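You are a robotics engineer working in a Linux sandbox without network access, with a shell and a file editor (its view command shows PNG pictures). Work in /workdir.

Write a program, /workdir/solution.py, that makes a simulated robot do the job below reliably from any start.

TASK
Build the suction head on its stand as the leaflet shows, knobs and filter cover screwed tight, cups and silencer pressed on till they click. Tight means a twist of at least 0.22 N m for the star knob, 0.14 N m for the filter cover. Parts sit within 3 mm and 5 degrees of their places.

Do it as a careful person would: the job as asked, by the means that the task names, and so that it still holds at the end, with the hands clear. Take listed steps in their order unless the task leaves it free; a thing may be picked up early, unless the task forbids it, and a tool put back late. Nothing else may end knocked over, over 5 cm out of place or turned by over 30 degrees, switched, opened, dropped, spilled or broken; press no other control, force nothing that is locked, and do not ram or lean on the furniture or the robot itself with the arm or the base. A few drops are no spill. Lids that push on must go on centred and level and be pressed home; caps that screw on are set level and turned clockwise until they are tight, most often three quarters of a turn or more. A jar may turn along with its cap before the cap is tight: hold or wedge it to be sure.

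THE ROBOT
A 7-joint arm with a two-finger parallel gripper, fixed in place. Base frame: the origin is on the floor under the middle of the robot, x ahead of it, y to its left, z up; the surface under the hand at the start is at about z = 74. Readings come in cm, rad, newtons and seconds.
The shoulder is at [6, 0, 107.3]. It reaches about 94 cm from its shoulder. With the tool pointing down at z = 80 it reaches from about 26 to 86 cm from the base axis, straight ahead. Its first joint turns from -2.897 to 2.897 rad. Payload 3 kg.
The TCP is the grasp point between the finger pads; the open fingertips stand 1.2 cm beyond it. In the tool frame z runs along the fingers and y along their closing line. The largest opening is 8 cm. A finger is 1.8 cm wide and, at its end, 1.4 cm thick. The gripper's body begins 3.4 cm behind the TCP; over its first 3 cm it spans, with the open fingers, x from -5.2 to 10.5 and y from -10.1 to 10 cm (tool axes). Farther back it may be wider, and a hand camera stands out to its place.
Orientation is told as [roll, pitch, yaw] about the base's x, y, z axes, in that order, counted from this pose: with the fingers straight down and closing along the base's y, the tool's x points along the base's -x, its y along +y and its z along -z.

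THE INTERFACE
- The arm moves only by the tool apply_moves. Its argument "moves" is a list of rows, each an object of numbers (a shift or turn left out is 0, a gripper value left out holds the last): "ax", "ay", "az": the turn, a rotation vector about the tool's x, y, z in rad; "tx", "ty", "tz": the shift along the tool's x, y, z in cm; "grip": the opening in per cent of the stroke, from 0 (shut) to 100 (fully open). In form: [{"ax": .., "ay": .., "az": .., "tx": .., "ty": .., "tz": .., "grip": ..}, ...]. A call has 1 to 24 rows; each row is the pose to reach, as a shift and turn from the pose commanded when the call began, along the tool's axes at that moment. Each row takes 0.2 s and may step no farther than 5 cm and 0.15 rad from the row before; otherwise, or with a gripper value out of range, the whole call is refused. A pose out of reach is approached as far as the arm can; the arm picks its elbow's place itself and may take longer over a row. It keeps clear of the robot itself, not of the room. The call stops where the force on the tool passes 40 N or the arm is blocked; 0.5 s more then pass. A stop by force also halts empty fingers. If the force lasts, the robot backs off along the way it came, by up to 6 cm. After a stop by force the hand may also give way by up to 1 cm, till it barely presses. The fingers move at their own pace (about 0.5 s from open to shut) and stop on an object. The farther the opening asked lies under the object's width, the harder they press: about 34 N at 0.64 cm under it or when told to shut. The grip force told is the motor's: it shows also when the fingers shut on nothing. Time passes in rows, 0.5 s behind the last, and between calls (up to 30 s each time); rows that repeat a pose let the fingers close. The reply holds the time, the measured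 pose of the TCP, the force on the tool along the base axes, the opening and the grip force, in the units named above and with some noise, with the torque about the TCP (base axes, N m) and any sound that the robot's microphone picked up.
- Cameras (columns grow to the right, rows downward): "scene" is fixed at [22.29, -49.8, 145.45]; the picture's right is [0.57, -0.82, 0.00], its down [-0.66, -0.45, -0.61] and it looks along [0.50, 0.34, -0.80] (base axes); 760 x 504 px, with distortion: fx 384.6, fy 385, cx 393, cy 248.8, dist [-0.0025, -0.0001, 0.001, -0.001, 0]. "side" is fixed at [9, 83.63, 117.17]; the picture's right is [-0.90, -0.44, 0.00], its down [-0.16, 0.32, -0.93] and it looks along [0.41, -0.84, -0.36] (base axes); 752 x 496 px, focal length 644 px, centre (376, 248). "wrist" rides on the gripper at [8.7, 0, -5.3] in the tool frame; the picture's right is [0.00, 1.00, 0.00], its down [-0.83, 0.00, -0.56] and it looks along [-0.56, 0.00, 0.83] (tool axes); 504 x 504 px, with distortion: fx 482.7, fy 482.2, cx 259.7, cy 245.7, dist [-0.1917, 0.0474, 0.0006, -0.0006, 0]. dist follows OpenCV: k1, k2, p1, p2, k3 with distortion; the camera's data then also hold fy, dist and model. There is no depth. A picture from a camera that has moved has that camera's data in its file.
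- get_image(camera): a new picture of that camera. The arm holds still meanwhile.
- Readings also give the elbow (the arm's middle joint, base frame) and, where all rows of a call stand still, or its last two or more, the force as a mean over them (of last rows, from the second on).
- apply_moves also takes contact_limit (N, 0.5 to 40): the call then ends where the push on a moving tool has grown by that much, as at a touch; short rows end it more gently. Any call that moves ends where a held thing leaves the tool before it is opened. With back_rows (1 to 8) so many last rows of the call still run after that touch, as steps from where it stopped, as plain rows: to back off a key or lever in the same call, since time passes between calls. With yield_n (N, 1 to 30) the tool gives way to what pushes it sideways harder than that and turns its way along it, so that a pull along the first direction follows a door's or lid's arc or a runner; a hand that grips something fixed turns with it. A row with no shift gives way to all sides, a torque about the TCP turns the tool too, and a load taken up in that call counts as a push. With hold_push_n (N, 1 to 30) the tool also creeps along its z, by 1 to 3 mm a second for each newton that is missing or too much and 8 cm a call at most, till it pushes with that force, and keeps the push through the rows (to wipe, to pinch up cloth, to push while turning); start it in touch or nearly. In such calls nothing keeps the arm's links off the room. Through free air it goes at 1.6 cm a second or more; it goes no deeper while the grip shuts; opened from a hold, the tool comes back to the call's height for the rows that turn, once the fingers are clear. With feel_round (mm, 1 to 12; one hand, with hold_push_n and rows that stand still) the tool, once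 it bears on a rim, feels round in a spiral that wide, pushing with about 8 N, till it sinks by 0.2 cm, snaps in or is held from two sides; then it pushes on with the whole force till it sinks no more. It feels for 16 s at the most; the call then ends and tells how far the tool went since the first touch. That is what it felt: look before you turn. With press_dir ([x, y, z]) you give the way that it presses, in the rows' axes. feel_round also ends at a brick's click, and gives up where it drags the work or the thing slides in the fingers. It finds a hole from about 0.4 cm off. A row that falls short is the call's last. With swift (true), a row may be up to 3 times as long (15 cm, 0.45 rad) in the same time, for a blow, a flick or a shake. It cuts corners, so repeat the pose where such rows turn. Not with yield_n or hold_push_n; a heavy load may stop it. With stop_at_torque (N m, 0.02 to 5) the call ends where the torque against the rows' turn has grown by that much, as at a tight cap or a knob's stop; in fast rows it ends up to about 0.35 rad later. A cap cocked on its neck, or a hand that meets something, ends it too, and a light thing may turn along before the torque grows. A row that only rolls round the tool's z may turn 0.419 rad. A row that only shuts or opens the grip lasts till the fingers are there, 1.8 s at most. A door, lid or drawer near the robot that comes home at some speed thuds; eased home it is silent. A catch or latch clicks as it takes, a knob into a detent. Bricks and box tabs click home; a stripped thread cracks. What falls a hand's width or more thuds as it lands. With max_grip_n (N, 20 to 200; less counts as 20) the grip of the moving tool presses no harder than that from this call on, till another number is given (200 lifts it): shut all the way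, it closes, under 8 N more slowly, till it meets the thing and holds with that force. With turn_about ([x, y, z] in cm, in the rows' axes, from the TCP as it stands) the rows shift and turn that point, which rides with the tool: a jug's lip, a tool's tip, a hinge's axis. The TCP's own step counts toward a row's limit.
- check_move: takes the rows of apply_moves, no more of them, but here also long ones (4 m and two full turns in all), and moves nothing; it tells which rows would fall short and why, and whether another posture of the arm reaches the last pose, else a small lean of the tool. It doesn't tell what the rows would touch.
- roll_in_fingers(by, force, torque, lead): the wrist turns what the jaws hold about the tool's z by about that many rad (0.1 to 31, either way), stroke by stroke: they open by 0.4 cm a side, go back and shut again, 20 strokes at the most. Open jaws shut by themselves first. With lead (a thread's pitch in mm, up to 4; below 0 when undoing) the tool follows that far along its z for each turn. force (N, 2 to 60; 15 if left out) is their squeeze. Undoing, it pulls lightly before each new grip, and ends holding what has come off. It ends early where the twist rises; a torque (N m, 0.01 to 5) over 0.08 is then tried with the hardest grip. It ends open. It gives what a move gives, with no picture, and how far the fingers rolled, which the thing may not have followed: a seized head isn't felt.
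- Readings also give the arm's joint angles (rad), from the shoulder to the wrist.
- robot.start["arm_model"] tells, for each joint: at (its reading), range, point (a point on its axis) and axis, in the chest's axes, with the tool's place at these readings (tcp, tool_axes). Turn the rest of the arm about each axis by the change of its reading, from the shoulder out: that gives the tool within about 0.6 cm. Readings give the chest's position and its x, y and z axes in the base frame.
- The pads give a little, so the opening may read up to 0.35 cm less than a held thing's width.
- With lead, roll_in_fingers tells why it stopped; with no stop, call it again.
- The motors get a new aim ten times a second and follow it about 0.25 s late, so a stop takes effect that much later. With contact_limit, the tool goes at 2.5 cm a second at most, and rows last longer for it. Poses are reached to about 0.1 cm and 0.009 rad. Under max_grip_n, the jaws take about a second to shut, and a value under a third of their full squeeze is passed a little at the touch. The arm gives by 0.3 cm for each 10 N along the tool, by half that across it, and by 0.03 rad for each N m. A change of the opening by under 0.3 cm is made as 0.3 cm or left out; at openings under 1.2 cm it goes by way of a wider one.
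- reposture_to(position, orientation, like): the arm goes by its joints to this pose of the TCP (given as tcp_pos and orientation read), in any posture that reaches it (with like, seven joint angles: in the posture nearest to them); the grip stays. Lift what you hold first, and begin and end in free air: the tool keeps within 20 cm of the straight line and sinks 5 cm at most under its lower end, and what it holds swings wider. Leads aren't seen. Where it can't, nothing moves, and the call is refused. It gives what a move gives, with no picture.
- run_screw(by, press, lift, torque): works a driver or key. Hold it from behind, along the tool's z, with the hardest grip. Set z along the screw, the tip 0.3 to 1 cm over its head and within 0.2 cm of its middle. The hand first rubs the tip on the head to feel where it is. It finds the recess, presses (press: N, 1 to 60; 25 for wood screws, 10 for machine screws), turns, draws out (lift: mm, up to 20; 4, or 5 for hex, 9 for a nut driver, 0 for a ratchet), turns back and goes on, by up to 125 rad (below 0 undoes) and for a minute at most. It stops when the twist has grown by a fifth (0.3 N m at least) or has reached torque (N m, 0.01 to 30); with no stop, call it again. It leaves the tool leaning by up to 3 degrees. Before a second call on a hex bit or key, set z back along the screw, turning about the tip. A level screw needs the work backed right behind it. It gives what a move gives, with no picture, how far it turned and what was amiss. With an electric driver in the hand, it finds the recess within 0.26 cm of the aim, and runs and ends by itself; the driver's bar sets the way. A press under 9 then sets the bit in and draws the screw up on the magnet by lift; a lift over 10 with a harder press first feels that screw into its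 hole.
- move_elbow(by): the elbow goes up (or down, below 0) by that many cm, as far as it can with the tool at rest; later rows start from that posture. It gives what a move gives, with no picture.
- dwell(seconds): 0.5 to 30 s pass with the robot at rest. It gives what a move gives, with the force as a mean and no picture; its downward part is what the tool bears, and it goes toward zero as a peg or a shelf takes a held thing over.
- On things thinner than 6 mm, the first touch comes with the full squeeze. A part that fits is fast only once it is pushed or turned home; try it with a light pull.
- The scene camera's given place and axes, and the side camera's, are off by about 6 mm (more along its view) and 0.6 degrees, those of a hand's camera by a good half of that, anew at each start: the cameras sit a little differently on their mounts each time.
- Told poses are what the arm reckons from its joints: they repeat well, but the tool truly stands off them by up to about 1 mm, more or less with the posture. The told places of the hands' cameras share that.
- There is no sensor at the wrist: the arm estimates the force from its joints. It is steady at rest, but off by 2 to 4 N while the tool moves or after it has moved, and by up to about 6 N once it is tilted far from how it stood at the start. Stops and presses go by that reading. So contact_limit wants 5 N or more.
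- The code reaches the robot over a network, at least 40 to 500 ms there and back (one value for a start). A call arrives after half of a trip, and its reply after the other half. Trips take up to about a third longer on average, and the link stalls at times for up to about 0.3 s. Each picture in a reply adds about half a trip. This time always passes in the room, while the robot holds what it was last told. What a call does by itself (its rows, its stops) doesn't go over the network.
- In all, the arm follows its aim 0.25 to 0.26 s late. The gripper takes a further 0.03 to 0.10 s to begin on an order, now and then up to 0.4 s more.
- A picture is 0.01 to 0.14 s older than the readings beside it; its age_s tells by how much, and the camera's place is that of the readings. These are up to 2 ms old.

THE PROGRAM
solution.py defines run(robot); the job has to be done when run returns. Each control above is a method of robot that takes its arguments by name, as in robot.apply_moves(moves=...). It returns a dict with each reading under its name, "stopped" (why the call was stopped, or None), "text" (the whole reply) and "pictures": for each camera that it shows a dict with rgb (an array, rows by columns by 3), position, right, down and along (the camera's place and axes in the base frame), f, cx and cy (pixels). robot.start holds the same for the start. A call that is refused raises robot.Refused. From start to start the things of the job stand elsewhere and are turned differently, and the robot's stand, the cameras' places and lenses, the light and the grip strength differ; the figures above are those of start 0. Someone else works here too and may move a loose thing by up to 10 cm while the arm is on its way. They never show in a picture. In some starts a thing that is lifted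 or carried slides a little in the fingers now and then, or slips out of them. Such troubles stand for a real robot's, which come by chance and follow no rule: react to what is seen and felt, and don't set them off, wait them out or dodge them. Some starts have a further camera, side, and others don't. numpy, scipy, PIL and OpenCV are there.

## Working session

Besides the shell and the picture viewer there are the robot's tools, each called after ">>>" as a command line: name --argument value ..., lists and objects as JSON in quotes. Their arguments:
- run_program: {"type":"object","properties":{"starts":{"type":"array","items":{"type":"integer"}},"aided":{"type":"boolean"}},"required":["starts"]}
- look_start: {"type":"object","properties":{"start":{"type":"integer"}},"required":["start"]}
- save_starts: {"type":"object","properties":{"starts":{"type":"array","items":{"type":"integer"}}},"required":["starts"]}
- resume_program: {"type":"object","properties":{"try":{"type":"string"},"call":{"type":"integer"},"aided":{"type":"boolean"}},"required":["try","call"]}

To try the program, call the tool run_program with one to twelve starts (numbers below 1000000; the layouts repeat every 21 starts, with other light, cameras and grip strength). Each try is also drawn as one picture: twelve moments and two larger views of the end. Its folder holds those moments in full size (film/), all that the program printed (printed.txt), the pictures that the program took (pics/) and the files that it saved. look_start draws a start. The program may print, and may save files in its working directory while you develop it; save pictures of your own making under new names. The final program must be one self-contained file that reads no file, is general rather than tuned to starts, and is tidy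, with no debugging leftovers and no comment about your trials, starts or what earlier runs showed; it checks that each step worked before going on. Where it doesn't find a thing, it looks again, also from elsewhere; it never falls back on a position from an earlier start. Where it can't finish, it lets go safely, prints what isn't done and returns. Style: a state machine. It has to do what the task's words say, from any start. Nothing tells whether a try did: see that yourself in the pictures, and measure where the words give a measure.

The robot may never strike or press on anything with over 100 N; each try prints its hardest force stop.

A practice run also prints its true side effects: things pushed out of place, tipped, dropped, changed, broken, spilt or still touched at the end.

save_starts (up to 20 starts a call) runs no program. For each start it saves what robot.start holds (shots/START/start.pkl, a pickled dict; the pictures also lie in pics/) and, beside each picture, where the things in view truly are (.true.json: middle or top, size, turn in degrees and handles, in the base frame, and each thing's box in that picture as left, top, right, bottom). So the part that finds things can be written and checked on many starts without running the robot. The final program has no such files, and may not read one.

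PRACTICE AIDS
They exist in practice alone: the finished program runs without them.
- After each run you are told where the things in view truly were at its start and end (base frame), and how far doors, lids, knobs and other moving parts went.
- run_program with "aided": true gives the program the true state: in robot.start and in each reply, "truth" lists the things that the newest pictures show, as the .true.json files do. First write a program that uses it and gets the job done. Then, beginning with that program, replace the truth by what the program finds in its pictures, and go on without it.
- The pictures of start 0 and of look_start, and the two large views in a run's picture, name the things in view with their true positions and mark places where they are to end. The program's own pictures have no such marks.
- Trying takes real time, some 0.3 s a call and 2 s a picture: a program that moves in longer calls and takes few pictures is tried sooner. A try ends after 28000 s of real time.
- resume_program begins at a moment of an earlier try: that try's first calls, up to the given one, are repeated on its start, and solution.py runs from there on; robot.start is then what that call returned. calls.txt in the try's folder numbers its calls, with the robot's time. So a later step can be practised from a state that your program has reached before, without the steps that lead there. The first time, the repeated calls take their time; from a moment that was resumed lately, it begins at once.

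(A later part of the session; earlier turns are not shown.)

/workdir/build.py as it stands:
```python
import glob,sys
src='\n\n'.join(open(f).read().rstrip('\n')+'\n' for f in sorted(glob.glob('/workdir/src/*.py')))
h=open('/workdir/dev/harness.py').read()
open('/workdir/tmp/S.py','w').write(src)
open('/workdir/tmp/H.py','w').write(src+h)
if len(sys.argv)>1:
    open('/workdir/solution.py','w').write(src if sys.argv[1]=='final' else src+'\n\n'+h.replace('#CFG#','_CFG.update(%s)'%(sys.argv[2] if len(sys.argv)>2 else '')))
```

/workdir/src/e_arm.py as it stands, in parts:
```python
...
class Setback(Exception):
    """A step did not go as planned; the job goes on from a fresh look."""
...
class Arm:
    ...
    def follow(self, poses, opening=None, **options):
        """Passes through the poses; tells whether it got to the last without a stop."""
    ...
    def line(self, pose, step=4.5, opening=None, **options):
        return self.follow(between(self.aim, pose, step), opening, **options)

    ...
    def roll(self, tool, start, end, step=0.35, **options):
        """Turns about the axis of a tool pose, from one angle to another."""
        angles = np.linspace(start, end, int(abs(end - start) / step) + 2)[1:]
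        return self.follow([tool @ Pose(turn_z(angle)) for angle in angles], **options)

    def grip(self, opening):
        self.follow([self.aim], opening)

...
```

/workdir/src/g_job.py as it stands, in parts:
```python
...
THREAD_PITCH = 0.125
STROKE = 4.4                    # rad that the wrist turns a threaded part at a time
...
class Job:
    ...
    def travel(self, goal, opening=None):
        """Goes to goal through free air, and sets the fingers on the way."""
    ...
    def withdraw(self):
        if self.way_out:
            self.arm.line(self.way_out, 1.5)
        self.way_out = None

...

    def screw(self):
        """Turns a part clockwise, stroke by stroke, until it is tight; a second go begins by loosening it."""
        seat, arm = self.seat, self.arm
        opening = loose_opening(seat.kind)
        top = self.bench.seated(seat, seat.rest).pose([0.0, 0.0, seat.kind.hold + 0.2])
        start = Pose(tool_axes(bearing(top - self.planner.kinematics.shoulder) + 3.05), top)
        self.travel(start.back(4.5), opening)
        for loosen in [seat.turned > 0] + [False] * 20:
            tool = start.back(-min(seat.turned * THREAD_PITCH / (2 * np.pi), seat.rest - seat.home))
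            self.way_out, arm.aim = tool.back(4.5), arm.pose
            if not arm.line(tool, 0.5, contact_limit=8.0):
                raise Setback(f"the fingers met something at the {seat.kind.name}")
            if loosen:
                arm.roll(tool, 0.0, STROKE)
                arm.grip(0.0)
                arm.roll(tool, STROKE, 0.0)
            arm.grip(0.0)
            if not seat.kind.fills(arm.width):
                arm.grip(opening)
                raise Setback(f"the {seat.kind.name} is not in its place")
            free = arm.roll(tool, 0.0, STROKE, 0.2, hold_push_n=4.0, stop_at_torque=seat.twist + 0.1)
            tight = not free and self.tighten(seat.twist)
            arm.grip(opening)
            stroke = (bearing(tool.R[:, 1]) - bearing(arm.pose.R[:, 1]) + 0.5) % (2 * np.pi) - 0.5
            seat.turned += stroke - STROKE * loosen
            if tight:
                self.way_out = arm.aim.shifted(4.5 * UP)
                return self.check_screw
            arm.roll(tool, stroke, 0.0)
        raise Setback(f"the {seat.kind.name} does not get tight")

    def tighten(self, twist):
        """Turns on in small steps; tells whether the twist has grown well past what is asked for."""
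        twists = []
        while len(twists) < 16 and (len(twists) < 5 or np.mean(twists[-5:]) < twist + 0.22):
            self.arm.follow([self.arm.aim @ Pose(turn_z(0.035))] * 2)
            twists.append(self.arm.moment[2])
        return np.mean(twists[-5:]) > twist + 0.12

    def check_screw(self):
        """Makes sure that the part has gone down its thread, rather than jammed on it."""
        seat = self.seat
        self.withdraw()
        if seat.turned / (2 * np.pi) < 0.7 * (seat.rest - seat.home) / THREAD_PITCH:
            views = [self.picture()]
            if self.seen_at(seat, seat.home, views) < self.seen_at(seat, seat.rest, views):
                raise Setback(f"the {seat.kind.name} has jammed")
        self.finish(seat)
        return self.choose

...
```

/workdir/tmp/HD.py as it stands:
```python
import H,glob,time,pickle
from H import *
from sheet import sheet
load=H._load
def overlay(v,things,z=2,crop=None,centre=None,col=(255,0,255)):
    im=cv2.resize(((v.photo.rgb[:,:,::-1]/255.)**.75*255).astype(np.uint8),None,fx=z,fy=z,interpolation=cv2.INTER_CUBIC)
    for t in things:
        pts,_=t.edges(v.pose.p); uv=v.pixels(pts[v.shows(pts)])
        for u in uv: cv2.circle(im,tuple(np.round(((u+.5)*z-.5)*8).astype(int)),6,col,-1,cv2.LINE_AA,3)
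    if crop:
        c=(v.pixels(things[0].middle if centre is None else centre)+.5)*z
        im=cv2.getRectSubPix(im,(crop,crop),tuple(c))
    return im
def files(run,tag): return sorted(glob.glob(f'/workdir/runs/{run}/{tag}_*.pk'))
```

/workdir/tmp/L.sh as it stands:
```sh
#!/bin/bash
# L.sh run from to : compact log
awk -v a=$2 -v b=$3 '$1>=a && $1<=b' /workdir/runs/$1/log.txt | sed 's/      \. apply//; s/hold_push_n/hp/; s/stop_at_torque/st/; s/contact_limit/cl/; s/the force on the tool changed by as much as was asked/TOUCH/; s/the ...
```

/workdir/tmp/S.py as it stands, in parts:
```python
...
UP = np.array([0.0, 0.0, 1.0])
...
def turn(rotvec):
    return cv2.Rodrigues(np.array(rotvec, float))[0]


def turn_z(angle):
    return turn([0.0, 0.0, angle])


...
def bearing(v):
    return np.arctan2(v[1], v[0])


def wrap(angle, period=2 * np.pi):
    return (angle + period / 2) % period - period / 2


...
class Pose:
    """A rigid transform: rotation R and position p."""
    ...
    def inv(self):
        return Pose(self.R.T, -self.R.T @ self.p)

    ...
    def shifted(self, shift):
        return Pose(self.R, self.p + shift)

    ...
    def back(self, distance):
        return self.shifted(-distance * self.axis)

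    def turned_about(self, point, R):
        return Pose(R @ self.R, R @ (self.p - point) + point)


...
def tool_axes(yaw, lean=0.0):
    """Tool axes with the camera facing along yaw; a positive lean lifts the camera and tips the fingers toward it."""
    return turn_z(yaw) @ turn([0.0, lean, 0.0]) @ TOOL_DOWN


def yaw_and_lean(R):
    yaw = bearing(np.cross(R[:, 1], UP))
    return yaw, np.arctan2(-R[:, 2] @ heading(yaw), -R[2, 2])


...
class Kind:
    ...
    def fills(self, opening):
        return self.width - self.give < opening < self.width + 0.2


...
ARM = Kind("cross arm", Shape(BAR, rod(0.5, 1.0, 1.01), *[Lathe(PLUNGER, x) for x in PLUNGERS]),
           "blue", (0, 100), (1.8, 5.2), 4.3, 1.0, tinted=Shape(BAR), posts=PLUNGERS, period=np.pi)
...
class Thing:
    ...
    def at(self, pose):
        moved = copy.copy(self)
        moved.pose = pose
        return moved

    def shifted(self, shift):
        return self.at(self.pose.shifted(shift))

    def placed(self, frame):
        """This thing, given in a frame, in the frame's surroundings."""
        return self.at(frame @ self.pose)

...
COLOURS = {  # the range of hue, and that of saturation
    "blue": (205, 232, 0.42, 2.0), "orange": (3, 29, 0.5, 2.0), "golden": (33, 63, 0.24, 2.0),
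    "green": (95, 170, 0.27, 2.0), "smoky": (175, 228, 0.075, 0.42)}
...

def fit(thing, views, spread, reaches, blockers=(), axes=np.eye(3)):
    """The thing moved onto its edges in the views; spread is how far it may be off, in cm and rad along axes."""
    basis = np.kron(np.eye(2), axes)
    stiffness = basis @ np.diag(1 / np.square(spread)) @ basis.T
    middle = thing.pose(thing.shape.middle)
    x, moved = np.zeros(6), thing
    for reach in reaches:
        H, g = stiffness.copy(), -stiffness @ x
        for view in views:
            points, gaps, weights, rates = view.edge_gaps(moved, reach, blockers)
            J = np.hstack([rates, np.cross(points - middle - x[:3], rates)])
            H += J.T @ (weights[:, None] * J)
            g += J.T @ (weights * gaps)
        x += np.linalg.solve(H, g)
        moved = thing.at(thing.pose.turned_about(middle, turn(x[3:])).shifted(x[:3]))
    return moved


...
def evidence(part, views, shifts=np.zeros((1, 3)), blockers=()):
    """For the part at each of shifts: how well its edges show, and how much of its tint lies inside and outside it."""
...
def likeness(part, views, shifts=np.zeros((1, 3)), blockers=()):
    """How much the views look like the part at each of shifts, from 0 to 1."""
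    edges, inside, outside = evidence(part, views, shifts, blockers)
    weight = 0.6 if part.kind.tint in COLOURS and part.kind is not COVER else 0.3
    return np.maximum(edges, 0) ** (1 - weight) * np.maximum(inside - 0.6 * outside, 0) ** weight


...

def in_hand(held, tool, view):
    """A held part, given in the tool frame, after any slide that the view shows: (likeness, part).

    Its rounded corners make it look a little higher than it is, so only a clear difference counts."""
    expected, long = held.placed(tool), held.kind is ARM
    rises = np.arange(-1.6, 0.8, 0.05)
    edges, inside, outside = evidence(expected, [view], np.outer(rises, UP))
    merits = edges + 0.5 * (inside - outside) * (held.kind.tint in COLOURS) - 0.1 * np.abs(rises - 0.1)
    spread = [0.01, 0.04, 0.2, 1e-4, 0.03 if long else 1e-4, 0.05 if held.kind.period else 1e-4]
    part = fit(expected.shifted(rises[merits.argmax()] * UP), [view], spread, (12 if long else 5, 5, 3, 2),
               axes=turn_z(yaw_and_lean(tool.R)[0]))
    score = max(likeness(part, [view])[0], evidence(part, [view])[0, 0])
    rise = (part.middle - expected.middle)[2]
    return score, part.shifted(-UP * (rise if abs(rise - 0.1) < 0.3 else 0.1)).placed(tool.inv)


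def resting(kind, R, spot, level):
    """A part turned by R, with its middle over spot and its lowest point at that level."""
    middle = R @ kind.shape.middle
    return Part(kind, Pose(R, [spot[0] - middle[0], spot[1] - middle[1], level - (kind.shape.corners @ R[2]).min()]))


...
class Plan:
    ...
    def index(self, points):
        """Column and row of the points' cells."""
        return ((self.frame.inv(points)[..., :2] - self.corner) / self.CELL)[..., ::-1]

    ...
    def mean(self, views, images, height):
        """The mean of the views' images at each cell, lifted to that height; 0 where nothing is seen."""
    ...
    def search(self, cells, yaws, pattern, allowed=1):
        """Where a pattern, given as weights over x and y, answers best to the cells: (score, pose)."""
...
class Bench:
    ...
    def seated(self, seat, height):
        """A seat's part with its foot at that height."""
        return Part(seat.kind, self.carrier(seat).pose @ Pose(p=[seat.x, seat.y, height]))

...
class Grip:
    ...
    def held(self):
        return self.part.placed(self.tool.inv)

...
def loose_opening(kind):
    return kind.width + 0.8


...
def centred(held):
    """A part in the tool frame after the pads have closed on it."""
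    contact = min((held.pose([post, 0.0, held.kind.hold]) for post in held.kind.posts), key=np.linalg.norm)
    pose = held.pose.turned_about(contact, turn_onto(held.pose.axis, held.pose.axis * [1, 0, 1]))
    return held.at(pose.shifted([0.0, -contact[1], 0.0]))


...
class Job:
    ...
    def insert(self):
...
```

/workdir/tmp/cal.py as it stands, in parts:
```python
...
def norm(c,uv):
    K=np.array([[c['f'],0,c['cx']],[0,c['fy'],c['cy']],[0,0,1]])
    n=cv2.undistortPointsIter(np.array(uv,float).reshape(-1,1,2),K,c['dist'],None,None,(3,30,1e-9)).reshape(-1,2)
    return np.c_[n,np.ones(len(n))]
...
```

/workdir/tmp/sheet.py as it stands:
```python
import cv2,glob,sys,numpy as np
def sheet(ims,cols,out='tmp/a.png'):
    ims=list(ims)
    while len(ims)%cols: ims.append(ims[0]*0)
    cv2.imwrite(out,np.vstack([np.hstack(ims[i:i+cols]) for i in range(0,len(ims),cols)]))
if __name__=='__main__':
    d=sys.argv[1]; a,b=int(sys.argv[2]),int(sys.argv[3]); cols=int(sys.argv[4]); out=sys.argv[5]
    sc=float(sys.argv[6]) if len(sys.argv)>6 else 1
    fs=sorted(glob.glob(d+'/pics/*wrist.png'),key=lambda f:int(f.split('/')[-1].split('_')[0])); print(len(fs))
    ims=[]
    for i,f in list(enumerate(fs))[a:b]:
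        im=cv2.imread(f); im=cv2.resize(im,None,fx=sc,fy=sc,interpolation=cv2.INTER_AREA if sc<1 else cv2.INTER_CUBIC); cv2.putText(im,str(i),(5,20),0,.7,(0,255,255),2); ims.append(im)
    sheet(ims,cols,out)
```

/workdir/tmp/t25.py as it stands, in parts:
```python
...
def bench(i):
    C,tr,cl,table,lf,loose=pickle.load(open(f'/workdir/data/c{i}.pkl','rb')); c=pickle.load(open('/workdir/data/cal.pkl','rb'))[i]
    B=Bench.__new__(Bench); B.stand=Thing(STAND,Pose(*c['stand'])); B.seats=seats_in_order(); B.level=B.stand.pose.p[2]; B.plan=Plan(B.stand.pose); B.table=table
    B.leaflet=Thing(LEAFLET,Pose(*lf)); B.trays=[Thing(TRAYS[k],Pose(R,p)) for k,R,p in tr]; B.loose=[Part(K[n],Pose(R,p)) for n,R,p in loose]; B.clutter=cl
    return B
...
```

```bash
cd /workdir; tmp/L.sh 018_start9 325 420 | cut -c1-130 | awk '{$1=$1};1' | sed 's/\[[^]]*\] F/F/' | head -100
```

```text
325 1 F [-1. 5. -2.] Mz -0.26 w 3.31 g 32
326 23 {'hp': 4.0, 'st': 0.32} F [-2. 2. 3.] Mz -0.22 w 3.31 g 32
327 1 F [ 1. -0. -0.] Mz -0.24 w 4.31 g 0
328 13 F [-0. 1. 0.] Mz -0.20 w 4.31 g 0
329 1 {'cl': 8.0} F [ 1. 0. -1.] Mz -0.22 w 4.31 g 0
330 1 F [-0. 1. 0.] Mz -0.03 w 3.38 g 32
331 23 {'hp': 4.0, 'st': 0.32} F [-2. -3. 6.] Mz -0.12 w 3.38 g 32
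332 1 F [ 0. -1. 1.] Mz -0.09 w 4.38 g 0
333 13 F [-1. 0. -1.] Mz -0.12 w 4.38 g 0
334 1 {'cl': 8.0} F [ 0. 1. -1.] Mz -0.32 w 4.38 g 0
335 1 F [ 0. -0. -0.] Mz -0.28 w 3.32 g 32
336 23 {'hp': 4.0, 'st': 0.32} F [ 0. -1. 1.] Mz -0.37 w 3.31 g 32 row 15: TORQUE
337 2 F [0. 0. 0.] Mz 0.04 w 3.31 g 32
338 2 F [-1. -1. 1.] Mz 0.32 w 3.31 g 32
339 2 F [-0. 0. 0.] Mz 0.09 w 3.31 g 32
340 2 F [-1. 1. -1.] Mz 0.11 w 3.31 g 32
341 2 F [ 1. 0. -0.] Mz 0.02 w 3.31 g 33
342 2 F [ 2. -1. 0.] Mz 0.00 w 3.31 g 32
343 2 F [ 0. -2. 0.] Mz -0.33 w 3.31 g 32
344 2 F [-1. -1. -0.] Mz 0.35 w 3.31 g 32
345 2 F [ 1. -0. -0.] Mz 0.27 w 3.31 g 33
346 2 F [ 0. -1. -1.] Mz 0.36 w 3.32 g 32
347 2 F [ 1. 0. -1.] Mz 0.40 w 3.32 g 32
348 2 F [-1. 0. -1.] Mz 0.31 w 3.32 g 32
349 2 F [-0. -0. 0.] Mz 0.34 w 3.33 g 32
350 2 F [-1. -1. 0.] Mz 0.16 w 3.34 g 32
351 2 F [ 0. 1. -2.] Mz 0.19 w 3.35 g 33
352 2 F [-0. 0. -1.] Mz 0.30 w 3.35 g 32
353 1 F [-1. 1. -0.] Mz -0.20 w 4.36 g 0
354 10 F [ 0. 0. -1.] Mz -0.16 w 4.36 g 0
355 1 {'cl': 8.0} F [-1. 1. -0.] Mz -0.12 w 4.36 g 0
356 1 F [-1. -0. 0.] Mz 0.00 w 3.31 g 32
357 23 {'hp': 4.0, 'st': 0.32} F [0. 2. 0.] Mz -0.15 w 3.32 g 32 row 2: TORQUE
358 2 F [ 0. -1. 0.] Mz 0.32 w 3.33 g 32
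359 2 F [ 0. -0. -0.] Mz 0.30 w 3.33 g 32
360 2 F [-1. 1. -0.] Mz 0.36 w 3.35 g 32
361 2 F [-0. -0. 0.] Mz 0.02 w 3.35 g 32
362 2 F [ 0. 1. -0.] Mz 0.37 w 3.37 g 32
363 2 F [-0. 2. -1.] Mz 0.24 w 3.39 g 32
364 2 F [-1. 1. 1.] Mz 0.31 w 3.39 g 32
365 2 F [-2. 1. -1.] Mz 0.00 w 3.38 g 32
366 2 F [-1. 1. -0.] Mz 0.14 w 3.35 g 32
367 2 F [-1. 2. -1.] Mz -0.04 w 3.35 g 32
368 2 F [-2. 1. -1.] Mz -0.04 w 3.33 g 32
369 2 F [-0. 1. -2.] Mz -0.16 w 3.32 g 32
370 2 F [-0. -0. -1.] Mz -0.05 w 3.31 g 32
371 2 F [ 0. -0. -1.] Mz 0.19 w 3.30 g 31
372 2 F [-1. 1. -1.] Mz 0.18 w 3.30 g 31
373 2 F [ 0. -1. -2.] Mz 0.28 w 3.31 g 32
374 1 F [ 0. -1. -2.] Mz -0.14 w 4.31 g 0
375 2 F [-1. -1. -1.] Mz -0.09 w 4.31 g 0
376 1 {'cl': 8.0} F [-0. -0. -1.] Mz -0.25 w 4.31 g 0
377 1 F [-4. 0. 0.] Mz -0.01 w 3.30 g 32
378 23 {'hp': 4.0, 'st': 0.32} F [-2. 0. 2.] Mz -0.17 w 3.31 g 32 row 2: TORQUE
379 2 F [-1. -1. 2.] Mz 0.33 w 3.31 g 32
380 2 F [-1. -1. 1.] Mz 0.38 w 3.32 g 32
381 2 F [-0. 1. 0.] Mz 0.31 w 3.33 g 32
382 2 F [-1. 2. -0.] Mz 0.26 w 3.35 g 32
383 2 F [ 0. 2. -2.] Mz 0.41 w 3.35 g 31
384 2 F [-1. -0. 0.] Mz 0.07 w 3.37 g 32
385 2 F [ 1. 0. -0.] Mz 0.01 w 3.38 g 33
386 2 F [-0. 1. -1.] Mz -0.04 w 3.38 g 32
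387 2 F [-1. 0. -0.] Mz 0.10 w 3.38 g 32
388 2 F [ 1. 2. -2.] Mz 0.24 w 3.37 g 32
389 2 F [1. 1. 0.] Mz -0.07 w 3.35 g 32
390 2 F [-1. -1. 2.] Mz -0.31 w 3.33 g 32
391 2 F [-2. -0. 2.] Mz -0.28 w 3.32 g 32
392 2 F [-1. -0. 0.] Mz 0.06 w 3.31 g 32
393 2 F [-0. 0. -1.] Mz -0.14 w 3.30 g 32
394 2 F [-0. 1. -0.] Mz 0.39 w 3.30 g 32
395 1 F [-0. -0. -1.] Mz -0.08 w 4.40 g 0
396 2 F [-0. -1. 0.] Mz -0.14 w 4.40 g 0
397 1 {'cl': 8.0} F [-1. -1. 1.] Mz -0.16 w 4.40 g 0
398 1 F [-2. 3. 1.] Mz -0.40 w 3.30 g 32
399 23 {'hp': 4.0, 'st': 0.32} F [-0. 0. 0.] Mz -0.03 w 3.30 g 32 row 2: TORQUE
400 2 F [-0. 0. 1.] Mz 0.49 w 3.31 g 32
401 2 F [1. 0. 1.] Mz 0.33 w 3.32 g 32
402 2 F [ 0. -0. 1.] Mz 0.33 w 3.33 g 32
403 2 F [ 1. -1. -0.] Mz 0.29 w 3.34 g 32
404 2 F [-3. -1. 1.] Mz 0.15 w 3.35 g 32
405 2 F [-4. 1. 0.] Mz 0.27 w 3.35 g 32
406 2 F [-4. 2. -0.] Mz 0.12 w 3.38 g 32
407 2 F [-4. 2. -0.] Mz 0.33 w 3.39 g 32
408 2 F [-1. -1. -1.] Mz 0.02 w 3.38 g 32
409 2 F [-1. 0. 0.] Mz 0.06 w 3.37 g 32
410 2 F [-3. -2. 2.] Mz 0.02 w 3.35 g 32
411 2 F [-3. 2. -1.] Mz 0.07 w 3.34 g 32
412 2 F [-0. 0. 0.] Mz -0.10 w 3.33 g 32
413 2 F [1. 3. 0.] Mz -0.12 w 3.31 g 32
414 2 F [-1. -0. 0.] Mz -0.01 w 3.30 g 33
415 2 F [-2. -1. -0.] Mz 0.18 w 3.30 g 32
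416 1 F [1. 1. 1.] Mz -0.29 w 4.40 g 0
417 2 F [-0. -0. -0.] Mz -0.19 w 4.40 g 0
418 1 {'cl': 8.0} F [-1. -0. 1.] Mz -0.09 w 4.40 g 0
419 1 F [-4. 0. 1.] Mz 0.04 w 3.32 g 31
420 23 {'hp': 4.0, 'st': 0.32} F [-1. 1. -0.] Mz -0.58 w 3.30 g 32 row 2: TORQUE
```

```bash
cd /workdir; cat > tmp/v1.py <<'E'
import glob,re,numpy as np
np.set_printoptions(precision=2,suppress=True,linewidth=220)
for f in sorted(glob.glob('/workdir/runs/01[5-8]*/log.txt')):
    L=open(f).read().splitlines(); idle=[]; seq=None; ins=False; n=0
    for l in L:
        if re.search(r' SCREW',l): idle=[]; ins=True; n=0
        if 'CHECK_SCREW' in l or '!!!' in l: ins=False
        m=re.search(r'Mz (\S+) w (\S+) g (\S+)',l)
        if not(ins and m): continue
        mz,w,g=map(float,m.groups())
        if g<2:
            idle.append(mz)
            if seq and n<3:
                s=np.array(seq)-np.mean(idle); n+=1
                print(f.split('/')[-2],'w%.1f'%w,'idle %.2f sd %.2f n%d'%(np.mean(idle),np.std(idle),len(idle)),'max4 %.2f'%np.convolve(s,np.ones(4)/4,'valid').max(),s)
            seq=None
        elif 'torque grew' in l: seq=[]
        elif seq is not None: seq.append(mz)
E
python3 tmp/v1.py | cut -c1-200
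```

```text
017_start1 w4.7 idle 0.08 sd 0.07 n16 max4 0.35 [0.16 0.23 0.24 0.23 0.2  0.75]
017_start1 w4.3 idle 0.10 sd 0.04 n28 max4 0.49 [0.14 0.02 0.08 0.58 0.45 0.3  0.64]
017_start1 w4.4 idle 0.12 sd 0.05 n33 max4 0.37 [0.33 0.38 0.46 0.33 0.29]
017_start15 w4.7 idle 0.04 sd 0.05 n16 max4 0.40 [0.14 0.22 0.19 0.21 0.64 0.53]
017_start15 w4.4 idle 0.06 sd 0.07 n30 max4 0.44 [0.26 0.29 0.37 0.44 0.47 0.48]
017_start15 w4.4 idle 0.11 sd 0.07 n18 max4 0.06 [-0.    0.06 -0.12 -0.09  0.14  0.04 -0.02 -0.05  0.08  0.04  0.07  0.07 -0.    0.01  0.12  0.07]
017_start15 w4.3 idle 0.10 sd 0.08 n31 max4 0.40 [-0.05  0.1   0.09  0.09  0.23  0.37  0.3   0.2   0.33  0.1   0.3   0.27  0.34  0.39  0.32  0.56]
018_start10 w4.7 idle -0.11 sd 0.18 n7 max4 0.08 [ 0.11  0.1   0.01  0.09 -0.08 -0.11 -0.08 -0.22 -0.26 -0.27 -0.12 -0.06  0.06  0.06 -0.09 -0.17]
018_start13 w4.7 idle -0.03 sd 0.07 n16 max4 0.51 [0.3  0.15 0.16 0.69 0.61 0.61]
018_start4 w4.7 idle 0.04 sd 0.06 n9 max4 0.07 [ 0.01  0.11  0.11 -0.02  0.1  -0.07 -0.02 -0.01 -0.1  -0.06 -0.    0.09  0.08 -0.    0.05 -0.01]
018_start4 w4.7 idle 0.04 sd 0.07 n12 max4 0.02 [-0.    0.13 -0.03 -0.02 -0.06 -0.07  0.03 -0.04 -0.14 -0.01  0.03 -0.01 -0.05  0.01  0.06  0.04]
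018_start4 w4.7 idle 0.06 sd 0.07 n18 max4 0.55 [0.17 0.41 0.62 0.57 0.58]
018_start5 w4.8 idle -0.00 sd 0.10 n12 max4 0.02 [-0.04 -0.22 -0.13 -0.06 -0.12 -0.12 -0.1  -0.12 -0.13 -0.15 -0.19 -0.16 -0.06 -0.03  0.05  0.09]
018_start5 w4.8 idle -0.00 sd 0.09 n15 max4 0.39 [0.36 0.3  0.27 0.52 0.47]
018_start5 w4.3 idle -0.06 sd 0.07 n6 max4 0.25 [ 0.3   0.29  0.25  0.17  0.15  0.23  0.15  0.09  0.11  0.04  0.1   0.05  0.05  0.14  0.01 -0.02]
018_start5 w4.3 idle -0.03 sd 0.08 n27 max4 0.03 [ 0.09  0.07 -0.06  0.01 -0.03  0.11  0.02 -0.11 -0.13 -0.15 -0.13 -0.14 -0.02  0.08  0.04  0.02]
018_start5 w4.3 idle -0.02 sd 0.08 n30 max4 0.47 [0.46 0.36 0.29 0.67 0.53]
018_start5 w4.3 idle 0.05 sd 0.06 n28 max4 0.31 [ 0.17  0.42  0.28  0.29  0.25  0.33  0.26  0.38  0.24  0.33  0.19 -0.11  0.23  0.27  0.32  0.22]
018_start5 w4.3 idle 0.03 sd 0.07 n31 max4 0.48 [0.41 0.53 0.38 0.53 0.5 ]
018_start7 w4.7 idle -0.07 sd 0.08 n10 max4 -0.01 [ 0.01 -0.05 -0.03 -0.1   0.05 -0.02  0.04 -0.1  -0.04  0.08 -0.01 -0.07 -0.06 -0.03 -0.13 -0.13]
018_start7 w4.7 idle -0.07 sd 0.07 n16 max4 0.55 [0.18 0.13 0.26 0.19 0.42 0.36 0.25 0.14 0.54 0.77 0.73]
018_start7 w4.4 idle -0.04 sd 0.08 n27 max4 0.38 [0.15 0.21 0.36 0.29 0.51 0.3  0.28 0.42 0.52 0.15 0.35 0.41 0.29 0.16 0.05 0.26]
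018_start7 w4.3 idle -0.05 sd 0.08 n30 max4 0.53 [0.28 0.09 0.34 0.39 0.34 0.34 0.12 0.55 0.63 0.84]
018_start7 w4.4 idle -0.03 sd 0.08 n28 max4 0.55 [0.45 0.37 0.29 0.23 0.26 0.27 0.27 0.47 0.4  0.63 0.71]
018_start9 w4.7 idle -0.17 sd 0.10 n16 max4 0.64 [0.28 0.15 0.23 0.13 0.2  0.43 0.24 0.31 0.11 0.27 0.62 0.61 0.62 0.68]
018_start9 w4.4 idle -0.20 sd 0.07 n28 max4 0.55 [ 0.24  0.52  0.29  0.31  0.22  0.2  -0.13  0.55  0.47  0.56  0.6   0.51  0.54  0.36  0.39  0.5 ]
018_start9 w4.3 idle -0.19 sd 0.06 n31 max4 0.45 [0.51 0.49 0.55 0.21 0.56 0.43 0.5  0.19 0.33 0.15 0.15 0.03 0.14 0.38 0.37 0.47]
018_start9 w4.4 idle -0.19 sd 0.07 n34 max4 0.53 [ 0.52  0.57  0.5   0.45  0.6   0.26  0.2   0.15  0.29  0.43  0.12 -0.12 -0.09  0.25  0.05  0.58]
018_start9 w4.3 idle -0.17 sd 0.10 n4 max4 0.54 [-0.05 -0.08  0.21  0.22  0.54  0.43  0.8   0.39  0.35  0.33  0.42  0.48  0.55  0.14  0.11  0.19]
018_start9 w4.3 idle -0.17 sd 0.09 n7 max4 0.46 [ 0.33  0.65  0.5   0.37  0.19  0.44  0.53  0.3   0.32  0.14 -0.09  0.05  0.14  0.37  0.44  0.73]
018_start9 w4.3 idle -0.18 sd 0.09 n10 max4 0.50 [ 0.8   0.43  0.41  0.35  0.19  0.52  0.44  0.37  0.02  0.11 -0.04  0.23  0.05  0.36  0.37  0.52]
018_start9 w4.3 idle -0.18 sd 0.05 n4 max4 0.47 [ 0.16  0.35  0.43 -0.08  0.33  0.48  0.4   0.21 -0.06  0.14  0.23  0.09  0.28  0.49  0.51  0.61]
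018_start9 w4.3 idle -0.21 sd 0.05 n7 max4 0.41 [ 0.3   0.36  0.31  0.31  0.51  0.46  0.35  0.18  0.51 -0.12  0.14  0.04  0.24  0.16  0.52  0.65]
018_start9 w4.3 idle -0.22 sd 0.05 n10 max4 0.53 [ 0.6   0.31  0.52  0.68  0.25  0.38  0.54  0.23  0.23  0.25  0.02 -0.31  0.13  0.09  0.37  0.29]
```

```bash
cd /workdir; cp -r src tmp/src_ctx5; python3 - <<'E'
import re
def sub(f,a,b):
    s=open(f).read(); assert s.count(a)==1,(f,a,s.count(a)); open(f,'w').write(s.replace(a,b))
g='src/g_job.py'
sub('src/e_arm.py','''        angles = np.linspace(start, end, int(abs(end - start) / step) + 2)[1:]''','''        angles = np.linspace(start, end, int(abs(end - start) / step) + 2)''')
sub(g,'''            self.arm.line(self.way_out, 1.5)
        self.way_out = None''','''            self.arm.line(Pose(self.arm.aim.R, self.way_out.p), 1.5)
        self.way_out = None''')
s=open(g).read()
a=s.index('    def screw(self):'); b=s.index('    def check_screw(self):')
s=s[:a]+'''    def screw(self):
        """Turns a part clockwise until two strokes have found it tight; a second go begins by loosening it."""
        seat, arm = self.seat, self.arm
        opening = loose_opening(seat.kind)
        top = self.bench.seated(seat, seat.rest).pose([0.0, 0.0, seat.kind.hold + 0.2])
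        start = Pose(tool_axes(bearing(top - self.planner.kinematics.shoulder) + 3.05), top)
        self.travel(start.back(4.5), opening)
        self.way_out, idle, tight = arm.aim, [], 0
        for loosen in [seat.turned > 0] + [False] * 24:
            tool = start.back(-min(seat.turned * THREAD_PITCH / (2 * np.pi), seat.rest - seat.home))
            idle.append(arm.moment[2])
            arm.aim = arm.pose
            if not arm.line(tool, 0.5, contact_limit=8.0):
                raise Setback(f"the fingers met something at the {seat.kind.name}")
            idle.append(arm.moment[2])
            if loosen:
                arm.roll(tool, 0.0, STROKE)
                arm.grip(0.0)
                arm.roll(tool, STROKE, 0.0)
            arm.grip(0.0)
            if not seat.kind.fills(arm.width):
                arm.grip(opening)
                raise Setback(f"the {seat.kind.name} is not in its place")
            free = arm.roll(tool, 0.0, STROKE, 0.2, hold_push_n=4.0, stop_at_torque=seat.twist + 0.1)
            tight = 0 if free else tight + self.tighten(np.mean(idle) + seat.twist)
            arm.grip(opening)
            idle.append(arm.moment[2])
            stroke = (bearing(tool.R[:, 1]) - bearing(arm.pose.R[:, 1]) + 0.5) % (2 * np.pi) - 0.5
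            seat.turned += stroke - STROKE * loosen
            if tight == 2:
                return self.check_screw
            arm.roll(tool, stroke, 0.0)
        raise Setback(f"the {seat.kind.name} does not get tight")

    def tighten(self, reading):
        """Turns on in small steps; tells whether the torque has grown well past that reading."""
        twists, most = [], -np.inf
        while len(twists) < 16 and most < reading + 0.22:
            self.arm.follow([self.arm.aim @ Pose(turn_z(0.035))] * 2)
            twists.append(self.arm.moment[2])
            most = max(most, np.mean(twists[-4:])) if len(twists) >= 4 else most
        return most > reading + 0.12

'''+s[b:]
open(g,'w').write(s)
E
grep -n "in_hand\|ALIGN\|foot-target\|feel\|RELEASE\|target" runs/018_start13/log.txt | sed -n '14,50p' | sed 's/  */ /g' | cut -c1-220
```

```text
186: 162 451.2 ALIGN 
187: 163 451.2 in_hand 0.52 filter cover foot [ 0.03 -0.01 3.38] change [ 0. -0.01 -0. ] [ 0. 0. -0.] 
189: 164 453.2 target [46.01 13.52 81.49] vs stand [-0.01 2.49 7.43]
195: 168 466.4 foot-target [0.02 0.04 0.07]
196: 168 466.4 RELEASE 
251: 215 582.7 in_hand 0.33 silencer foot [-1.45 0. -0.49] change [-0. 0. -0.] [ 0. -0. -0.] 
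273: 232 623.3 in_hand 0.78 silencer foot [1.01 0.01 2.23] change [0. 0.01 0. ] [ 0. 0. -0.] 
295: 248 663.4 ALIGN 
296: 249 663.4 in_hand 0.63 silencer foot [-0.02 0. 2.16] change [0. 0. 0.] [-0. 0. -0.] 
298: 250 665.3 target [46. 7.58 84.71] vs stand [-0.02 -3.45 10.65]
304: 254 674.7 foot-target [ 0.02 0.04 -0.09]
305: 254 674.7 RELEASE 
331: 272 711.3 ALIGN 
332: 273 711.3 in_hand 0.66 cross arm foot [ 6.19 -2.22 4.23] change [ 0.06 -0.03 -0. ] [0. 0.02 0.01] true-est [-0.04 0.03 -0.04] tilt 0
334: 274 713.3 target [45.96 1.5 81.06] vs stand [-0.07 -9.53 7. ]
340: 278 725.0 foot-target [-0.02 -0.02 0.05]
341: 278 725.0 RELEASE 
361: 291 757.4 ALIGN 
362: 292 757.4 in_hand 0.63 cross arm foot [ 6.56 -0.69 4.38] change [ 0.03 -0.15 -0. ] [ 0. 0.01 -0. ] true-est [-0.11 0.01 -0.11] tilt 0
364: 293 760.2 target [45.94 20.25 81.06] vs stand [-0.08 9.22 7. ]
370: 298 776.5 . apply 3 {'hold_push_n': 8.0, 'feel_round': 4.0} [52.58 20.27 86.46] F [ 0. 2. -0.] Mz 0.04 w 0.97 g 36 q [ 0.2 0.3 0.2 2.3 -0. 0.7 0.5] row 3: it sank and bears again, or is held from two sides
371: 298 776.5 . feel z of: [1.745, -4.712] | the tool went since the first touch: [0.04, -0.17, -1.36] | chest position: [-0.01, 0.0, 107.3] | chest axes: [[1.0, 0.0, 0.0], [0.0, 1.0, 0.0], [0.0, 0.0, 1.0]] | stopped in
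374: 300 780.5 ALIGN 
375: 301 780.5 in_hand 0.33 cross arm foot [ 6.56 -0.65 4.38] change [-0. 0.04 -0. ] [-0. 0. -0.01] true-est [-0.1 -0.33 0.82] tilt 7
377: 302 782.5 target [45.97 20.53 81.06] vs stand [-0.05 9.5 7. ]
383: 307 798.2 . apply 3 {'hold_push_n': 8.0, 'feel_round': 4.0} [53.02 20.63 85.76] F [ 1. 0. -0.] Mz 0.03 w 0.97 g 37 q [ 0.2 0.3 0.2 2.3 -0. 0.7 0.5] row 3: it sank and bears again, or is held from two sides
384: 307 798.2 . feel z of: [1.745, -4.712] | the tool went since the first touch: [0.37, -0.02, -1.22] | chest position: [-0.01, 0.0, 107.3] | chest axes: [[1.0, 0.0, 0.0], [0.0, 1.0, 0.0], [0.0, 0.0, 1.0]] | stopped in
387: 309 802.5 ALIGN 
388: 310 802.5 in_hand 0.21 cross arm foot [ 6.6 -0.64 4.37] change [ 0.05 0.01 -0. ] [0. 0.02 0. ] true-est [-0.21 -0.64 1.51] tilt 13
390: 311 804.5 target [45.91 20.5 81.06] vs stand [-0.11 9.47 7. ]
396: 316 821.5 . apply 3 {'hold_push_n': 8.0, 'feel_round': 4.0} [52.76 20.47 85.33] F [ 1. -0. -2.] Mz 0.05 w 0.97 g 37 q [ 0.2 0.3 0.2 2.3 -0. 0.7 0.5] row 3: it sank and bears again, or is held from two sides
397: 316 821.5 . feel z of: [1.745, -4.712] | the tool went since the first touch: [0.3, -0.01, -1.13] | chest position: [-0.01, 0.0, 107.3] | chest axes: [[1.0, 0.0, 0.0], [0.0, 1.0, 0.0], [0.0, 0.0, 1.0]] | stopped in 
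400: 318 825.4 ALIGN 
401: 319 825.4 in_hand 0.21 cross arm foot [ 6.68 -0.65 4.37] change [ 0.08 -0.01 -0. ] [0. 0.03 0. ] true-est [-0.15 -0.62 2.09] tilt 17
403: 320 827.4 target [45.93 20.51 81.06] vs stand [-0.09 9.48 7. ]
409: 325 843.5 . apply 3 {'hold_push_n': 8.0, 'feel_round': 4.0} [52.69 20.57 85.24] F [ 1. 1. -0.] Mz -0.16 w 0.97 g 37 q [ 0.2 0.3 0.2 2.3 -0.1 0.6 0.5] row 3: it sank and bears again, or is held from two sides
410: 325 843.5 . feel f: [1.745, -4.712] | the tool went since the first touch: [0.21, 0.0, -0.9] | chest position: [-0.0, 0.0, 107.3] | chest axes: [[1.0, 0.0, -0.0001], [0.0, 1.0, 0.0], [0.0001, 0.0, 1.0]] | stopped in
```

```bash
cd /workdir; cat tmp/u2.py tmp/u4.py; python3 - <<'E'
import sys; sys.path.insert(0,'tmp')
from HD import *
(held,tool,view),T=load(files('018_start13','hand')[-1])
print([t for t in T if 'arm' in t['name']][:1]); print([t['name'] for t in T])
E
```

```text
from HD import *
import collections
def in_hand2(held, tool, view, tintw):
    expected, long = held.placed(tool), held.kind is ARM
    drops=np.arange(-0.3, 1.6, 0.05)
    e,i,o=evidence(expected,[view],np.outer(drops,-UP))
    sc=e+tintw*(i-o)*(held.kind.tint in COLOURS)-0.1*np.abs(drops+0.1)
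    part=expected.shifted(-UP*drops[sc.argmax()])
    part = fit(part, [view], [0.01, 0.04, 0.2, 1e-4, 0.03 if long else 1e-4, 0.05 if held.kind.period else 1e-4],
               (12 if long else 5, 5, 3, 2), axes=turn_z(yaw_and_lean(tool.R)[0]))
    return evidence(part,[view])[0,0], part
res=collections.defaultdict(list)
for run in sorted(glob.glob('/workdir/runs/01[57]_*')):
    seen=set()
    for f in sorted(glob.glob(run+'/hand_*.pk')):
        (held,tool,view),truth=load(f)
        k=(held.kind.name,)+tuple(tool.p.round(0))
        if k in seen: continue
        seen.add(k)
        ex=held.placed(tool)
        T=[t for t in truth if held.kind.name.split()[-1] in t['name']]
        tz=np.nan
        if T:
            t=min(T,key=lambda t:np.linalg.norm(ex.middle-t['centre']))
            d=np.array(t['centre'])-ex.middle
            if np.linalg.norm(d)<2: tz=d[2]
        s,p=in_hand2(held,tool,view,0.5)
        res[held.kind.name].append('%.2f/%+.2f/%+.1f'%(s,(p.middle-ex.middle)[2],tz))
for k,v in res.items(): print(k,' '.join(v))
import re,glob,sys,numpy as np,collections
np.set_printoptions(precision=2,suppress=True)
res=collections.defaultdict(list)
for f in sorted(glob.glob('/workdir/runs/'+sys.argv[1]+'_*/log.txt')):
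    kind=None
    for l in open(f):
        if '>>' in l: kind=l.split('>> ')[1].split(' [')[0]
        m=re.search(r'vs stand \[(.*?)\]',l)
        if m:
            v=np.array(m.group(1).split(),float); feel=''
            nom=min([(0,-3.5),(0,2.5),(0,9.5),(0,-9.5)]+[(a,b) for a in (6.5,-6.5) for b in (9.5,-9.5)],key=lambda n:np.hypot(*(v[:2]-n)))
            d=v[:2]-nom; res[kind].append('%+.2f,%+.2f'%tuple(d))
        if 'feel_round' in l and 'apply' in l and kind: res[kind][-1]+='F'
for k,v in res.items(): print(k+':',' '.join(x.replace('0.','.') for x in v))
[{'name': 'cross arm', 'centre': [45.9, 19.8, 91.7], 'size': [3.0, 16.4, 6.2], 'yaw': -85.0, 'tilt': 17, 'foot_top_z': [86.2, 97.1]}]
['cross arm', 'plunger spring', 'brass collar', 'plunger spring', 'brass collar', 'cross arm', 'plunger spring', 'brass collar', 'plunger spring', 'brass collar', 'filter element', 'vacuum ejector', 'star knob', 'bellows cup', 'bellows cup', 'star knob']
```

```bash
cd /workdir; cat > tmp/ed.py <<'E'
def sub(f,a,b):
    f='/workdir/src/'+f+'.py'; s=open(f).read(); assert s.count(a)==1,(f,a,s.count(a)); open(f,'w').write(s.replace(a,b))
def cut(f,a,b,new):
    f='/workdir/src/'+f+'.py'; s=open(f).read(); assert s.count(a)==1,(f,a,s.count(a)); i=s.index(a); j=s.index(b,i+1) if b else len(s); open(f,'w').write(s[:i]+new+s[j:])
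E
python3 - <<'E'
import sys; sys.path.insert(0,'tmp')
from ed import *
sub('d_vision','''def fit(thing, views, spread, reaches, blockers=(), axes=np.eye(3)):
    """The thing moved onto its edges in the views; spread is how far it may be off, in cm and rad along axes."""
    basis = np.kron(np.eye(2), axes)
    stiffness = basis @ np.diag(1 / np.square(spread)) @ basis.T
    middle = thing.pose(thing.shape.middle)
''','''def fit(thing, views, spread, reaches, blockers=(), frame=None):
    """The thing moved onto its edges in the views; spread is how far it may be off, in cm and rad in that frame."""
    frame = frame or Pose(p=thing.middle)
    basis, middle = np.kron(np.eye(2), frame.R), frame.p
    stiffness = basis @ np.diag(1 / np.square(spread)) @ basis.T
''')
cut('d_vision2','def in_hand(held, tool, view):','def resting(','''def pinch(held):
    """The point of a held part that lies between the pads."""
    return min((held.pose([post, 0.0, held.kind.hold]) for post in held.kind.posts), key=np.linalg.norm)


def in_hand(held, tool, view):
    """A held part, given in the tool frame, after any slide or swivel that the view shows: (likeness, part).

    Its rounded corners make it look a little higher than it is, so only a clear difference counts."""
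    expected, long = held.placed(tool), held.kind is ARM
    frame = Pose(turn_z(yaw_and_lean(tool.R)[0]), tool(pinch(held)))
    rises, best = np.arange(-1.6, 0.3, 0.05), (-np.inf, None)
    for pitch, yaw in itertools.product(np.arange(-12, 13) * 0.03, np.arange(-5, 6) * 0.035) if long else [(0.0, 0.0)]:
        option = expected.at(expected.pose.turned_about(frame.p, turn(pitch * frame.R[:, 1]) @ turn(yaw * expected.pose.axis)))
        edges, inside, outside = evidence(option, [view], np.outer(rises, UP))
        merits = edges + 0.5 * (inside - outside) * (held.kind.tint in COLOURS) - 0.1 * np.abs(rises - 0.1)
        best = max(best, (merits.max(), option.shifted(rises[merits.argmax()] * UP)), key=first)
    spread = [0.01, 0.04, 0.2, 1e-4, 0.02 if long else 1e-4, 0.05 if held.kind.period else 1e-4]
    part = fit(best[1], [view], spread, (5, 5, 3, 2), frame=frame)
    score = max(likeness(part, [view])[0], evidence(part, [view])[0, 0])
    rise = (part.pose(held.pose.inv(pinch(held))) - frame.p)[2]
    return score, part.shifted(-UP * (rise if rise > -0.2 else 0.1)).placed(tool.inv)


''')
sub('g_job','''    contact = min((held.pose([post, 0.0, held.kind.hold]) for post in held.kind.posts), key=np.linalg.norm)
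''','''    contact = pinch(held)
''')
E
python3 build.py; cat > tmp/v2.py <<'E'
from HD import *
import sys
for run in sorted(glob.glob('/workdir/runs/01[578]_*')):
    for f in sorted(glob.glob(run+'/hand_*.pk')):
        (held,tool,view),truth=load(f)
        if held.kind is not ARM: continue
        t0=time.process_time(); s,p=in_hand(held,tool,view); q=p.placed(tool)
        t=min([t for t in truth if 'arm' in t['name']],key=lambda t:np.linalg.norm(q.middle-t['centre']))
        print(f[14:],'%.2f %.1fs'%(s,time.process_time()-t0),'err',np.array(t['centre'])-q.middle,'tilt %.1f vs'%np.degrees(q.tilt),t['tilt'],'dyaw %.1f'%wrap(np.degrees(bearing(q.pose.R[:,1]))-t['yaw'],180),'change',p.pose.p-held.pose.p)
E
cd tmp; python3 v2.py
```

```text
015_start0/hand_0229.pk 0.56 1.1s err [ 0.    0.04 -0.05] tilt 0.3 vs 0 dyaw -0.2 change [ 0.02 -0.02 -0.03]
015_start0/hand_0248.pk 0.57 0.5s err [ 0.    0.01 -0.05] tilt 0.6 vs 0 dyaw -0.4 change [ 0.07 -0.01 -0.06]
015_start12/hand_0363.pk 0.59 0.9s err [-0.09 -0.02 -0.16] tilt 0.8 vs 1 dyaw -0.0 change [ 0.   -0.06 -0.07]
015_start12/hand_0382.pk 0.52 0.9s err [-0.01 -0.08  0.01] tilt 1.1 vs 1 dyaw 0.2 change [-0.04  0.06  0.06]
017_start1/hand_0215.pk 0.54 0.5s err [-0.12  0.02 -0.22] tilt 1.6 vs 0 dyaw 0.1 change [ 0.11 -0.03 -0.16]
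017_start1/hand_0233.pk 0.59 0.6s err [-0.    0.07 -0.12] tilt 1.1 vs 1 dyaw -0.1 change [ 0.07 -0.06 -0.05]
017_start1/hand_0314.pk 0.63 0.4s err [-0.02  0.01 -0.13] tilt 1.2 vs 0 dyaw -0.4 change [ 0.08 -0.03 -0.12]
017_start15/hand_0233.pk 0.63 0.3s err [-0.08  0.02 -0.2 ] tilt 0.8 vs 0 dyaw 0.1 change [ 0.06 -0.01 -0.1 ]
017_start15/hand_0252.pk 0.63 0.7s err [-0.05 -0.04 -0.06] tilt 0.5 vs 1 dyaw 0.2 change [-0.01 -0.01  0.  ]
018_start13/hand_0273.pk 0.63 1.0s err [-0.02  0.03 -0.11] tilt 0.7 vs 0 dyaw 0.8 change [ 0.06 -0.04 -0.07]
018_start13/hand_0292.pk 0.59 0.9s err [-0.11  0.05 -0.17] tilt 0.8 vs 0 dyaw 0.8 change [ 0.03 -0.19 -0.06]
018_start13/hand_0301.pk 0.53 0.4s err [-0.01 -0.05 -0.32] tilt 10.1 vs 7 dyaw -1.0 change [ 0.6  -0.26 -1.2 ]
018_start13/hand_0310.pk 0.62 0.4s err [-0.12  0.02 -0.07] tilt 13.8 vs 13 dyaw 0.5 change [ 0.74 -0.67 -1.68]
018_start13/hand_0319.pk 0.59 0.3s err [-0.12  0.05 -0.04] tilt 18.7 vs 17 dyaw 0.3 change [ 0.9  -0.68 -2.32]
018_start13/hand_0328.pk 0.55 0.4s err [-0.14 -0.02 -0.14] tilt 21.2 vs 17 dyaw 0.2 change [ 0.89 -0.66 -2.62]Traceback (most recent call last):
  File "/workdir/tmp/v2.py", line 8, in <module>
    t=min([t for t in truth if 'arm' in t['name']],key=lambda t:np.linalg.norm(q.middle-t['centre']))
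ValueError: min() iterable argument is empty
```

```bash
cd /workdir; python3 - <<'E'
import sys; sys.path.insert(0,'tmp')
from ed import *
sub('d_vision2','''- 0.1 * np.abs(rises - 0.1)
''','''- 0.1 * np.abs(rises - 0.1) - 0.5 * abs(pitch)
''')
sub('d_vision2','''[0.01, 0.04, 0.2, 1e-4, 0.02 if long else 1e-4,''','''[0.08 if long else 0.01, 0.04, 0.2, 1e-4, 0.01 if long else 1e-4,''')
E
python3 build.py; cd tmp; sed -i 's/if held.kind is not ARM: continue/if held.kind is not ARM or not any("arm" in t["name"] for t in truth): continue/' v2.py; python3 v2.py
```

```text
015_start0/hand_0229.pk 0.56 1.1s err [-0.    0.04 -0.06] tilt 0.4 vs 0 dyaw -0.2 change [ 0.02 -0.02 -0.04]
015_start0/hand_0248.pk 0.56 0.6s err [-0.02  0.02  0.03] tilt 0.2 vs 0 dyaw -0.1 change [ 0.   -0.02 -0.  ]
015_start12/hand_0363.pk 0.58 1.0s err [-0.12 -0.02 -0.25] tilt 1.7 vs 1 dyaw -0.3 change [ 0.03 -0.04 -0.15]
015_start12/hand_0382.pk 0.53 1.0s err [-0.03 -0.08 -0.08] tilt 0.5 vs 1 dyaw 0.2 change [-0.02  0.06 -0.03]
017_start1/hand_0215.pk 0.53 0.5s err [-0.09  0.05 -0.21] tilt 1.4 vs 0 dyaw 0.1 change [ 0.14 -0.03 -0.14]
017_start1/hand_0233.pk 0.58 0.6s err [-0.03  0.07 -0.16] tilt 1.7 vs 1 dyaw -0.3 change [ 0.09 -0.05 -0.09]
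017_start1/hand_0314.pk 0.62 0.5s err [-0.02  0.01 -0.15] tilt 1.4 vs 0 dyaw -0.4 change [ 0.1  -0.02 -0.14]
017_start15/hand_0233.pk 0.63 0.3s err [-0.08  0.02 -0.16] tilt 0.4 vs 0 dyaw 0.1 change [ 0.04 -0.01 -0.06]
017_start15/hand_0252.pk 0.63 0.7s err [-0.05 -0.05 -0.07] tilt 0.5 vs 1 dyaw 0.2 change [-0.01 -0.01 -0.  ]
018_start13/hand_0273.pk 0.62 1.1s err [-0.    0.02 -0.04] tilt 0.1 vs 0 dyaw 0.6 change [ 0.05 -0.04 -0.01]
018_start13/hand_0292.pk 0.61 0.9s err [-0.09  0.05 -0.12] tilt 0.3 vs 0 dyaw 0.9 change [ 0.02 -0.19 -0.  ]
018_start13/hand_0301.pk 0.52 0.3s err [-0.03 -0.05 -0.35] tilt 10.3 vs 7 dyaw -1.1 change [ 0.58 -0.26 -1.22]
018_start13/hand_0310.pk 0.63 0.4s err [-0.1   0.02 -0.04] tilt 13.6 vs 13 dyaw 0.6 change [ 0.76 -0.67 -1.65]
018_start13/hand_0319.pk 0.59 0.3s err [-0.12  0.05 -0.04] tilt 18.7 vs 17 dyaw 0.3 change [ 0.9  -0.68 -2.32]
018_start13/hand_0328.pk 0.56 0.4s err [-0.13 -0.03 -0.13] tilt 21.2 vs 17 dyaw 0.2 change [ 0.9  -0.65 -2.61]
018_start7/hand_0407.pk 0.60 0.2s err [-0.06 -0.03 -0.09] tilt 1.0 vs 0 dyaw -0.2 change [ 0.08  0.02 -0.14]
018_start7/hand_0426.pk 0.60 0.7s err [-0.03  0.01 -0.15] tilt 0.9 vs 1 dyaw 0.5 change [ 0.06  0.06 -0.14]
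018_start9/hand_0243.pk 0.59 0.9s err [ 0.01  0.08 -0.  ] tilt 0.9 vs 0 dyaw -0.2 change [ 0.06 -0.01 -0.06]
018_start9/hand_0263.pk 0.63 1.0s err [ 0.03  0.1  -0.03] tilt 0.7 vs 0 dyaw 0.1 change [ 0.1  -0.07 -0.03]
```

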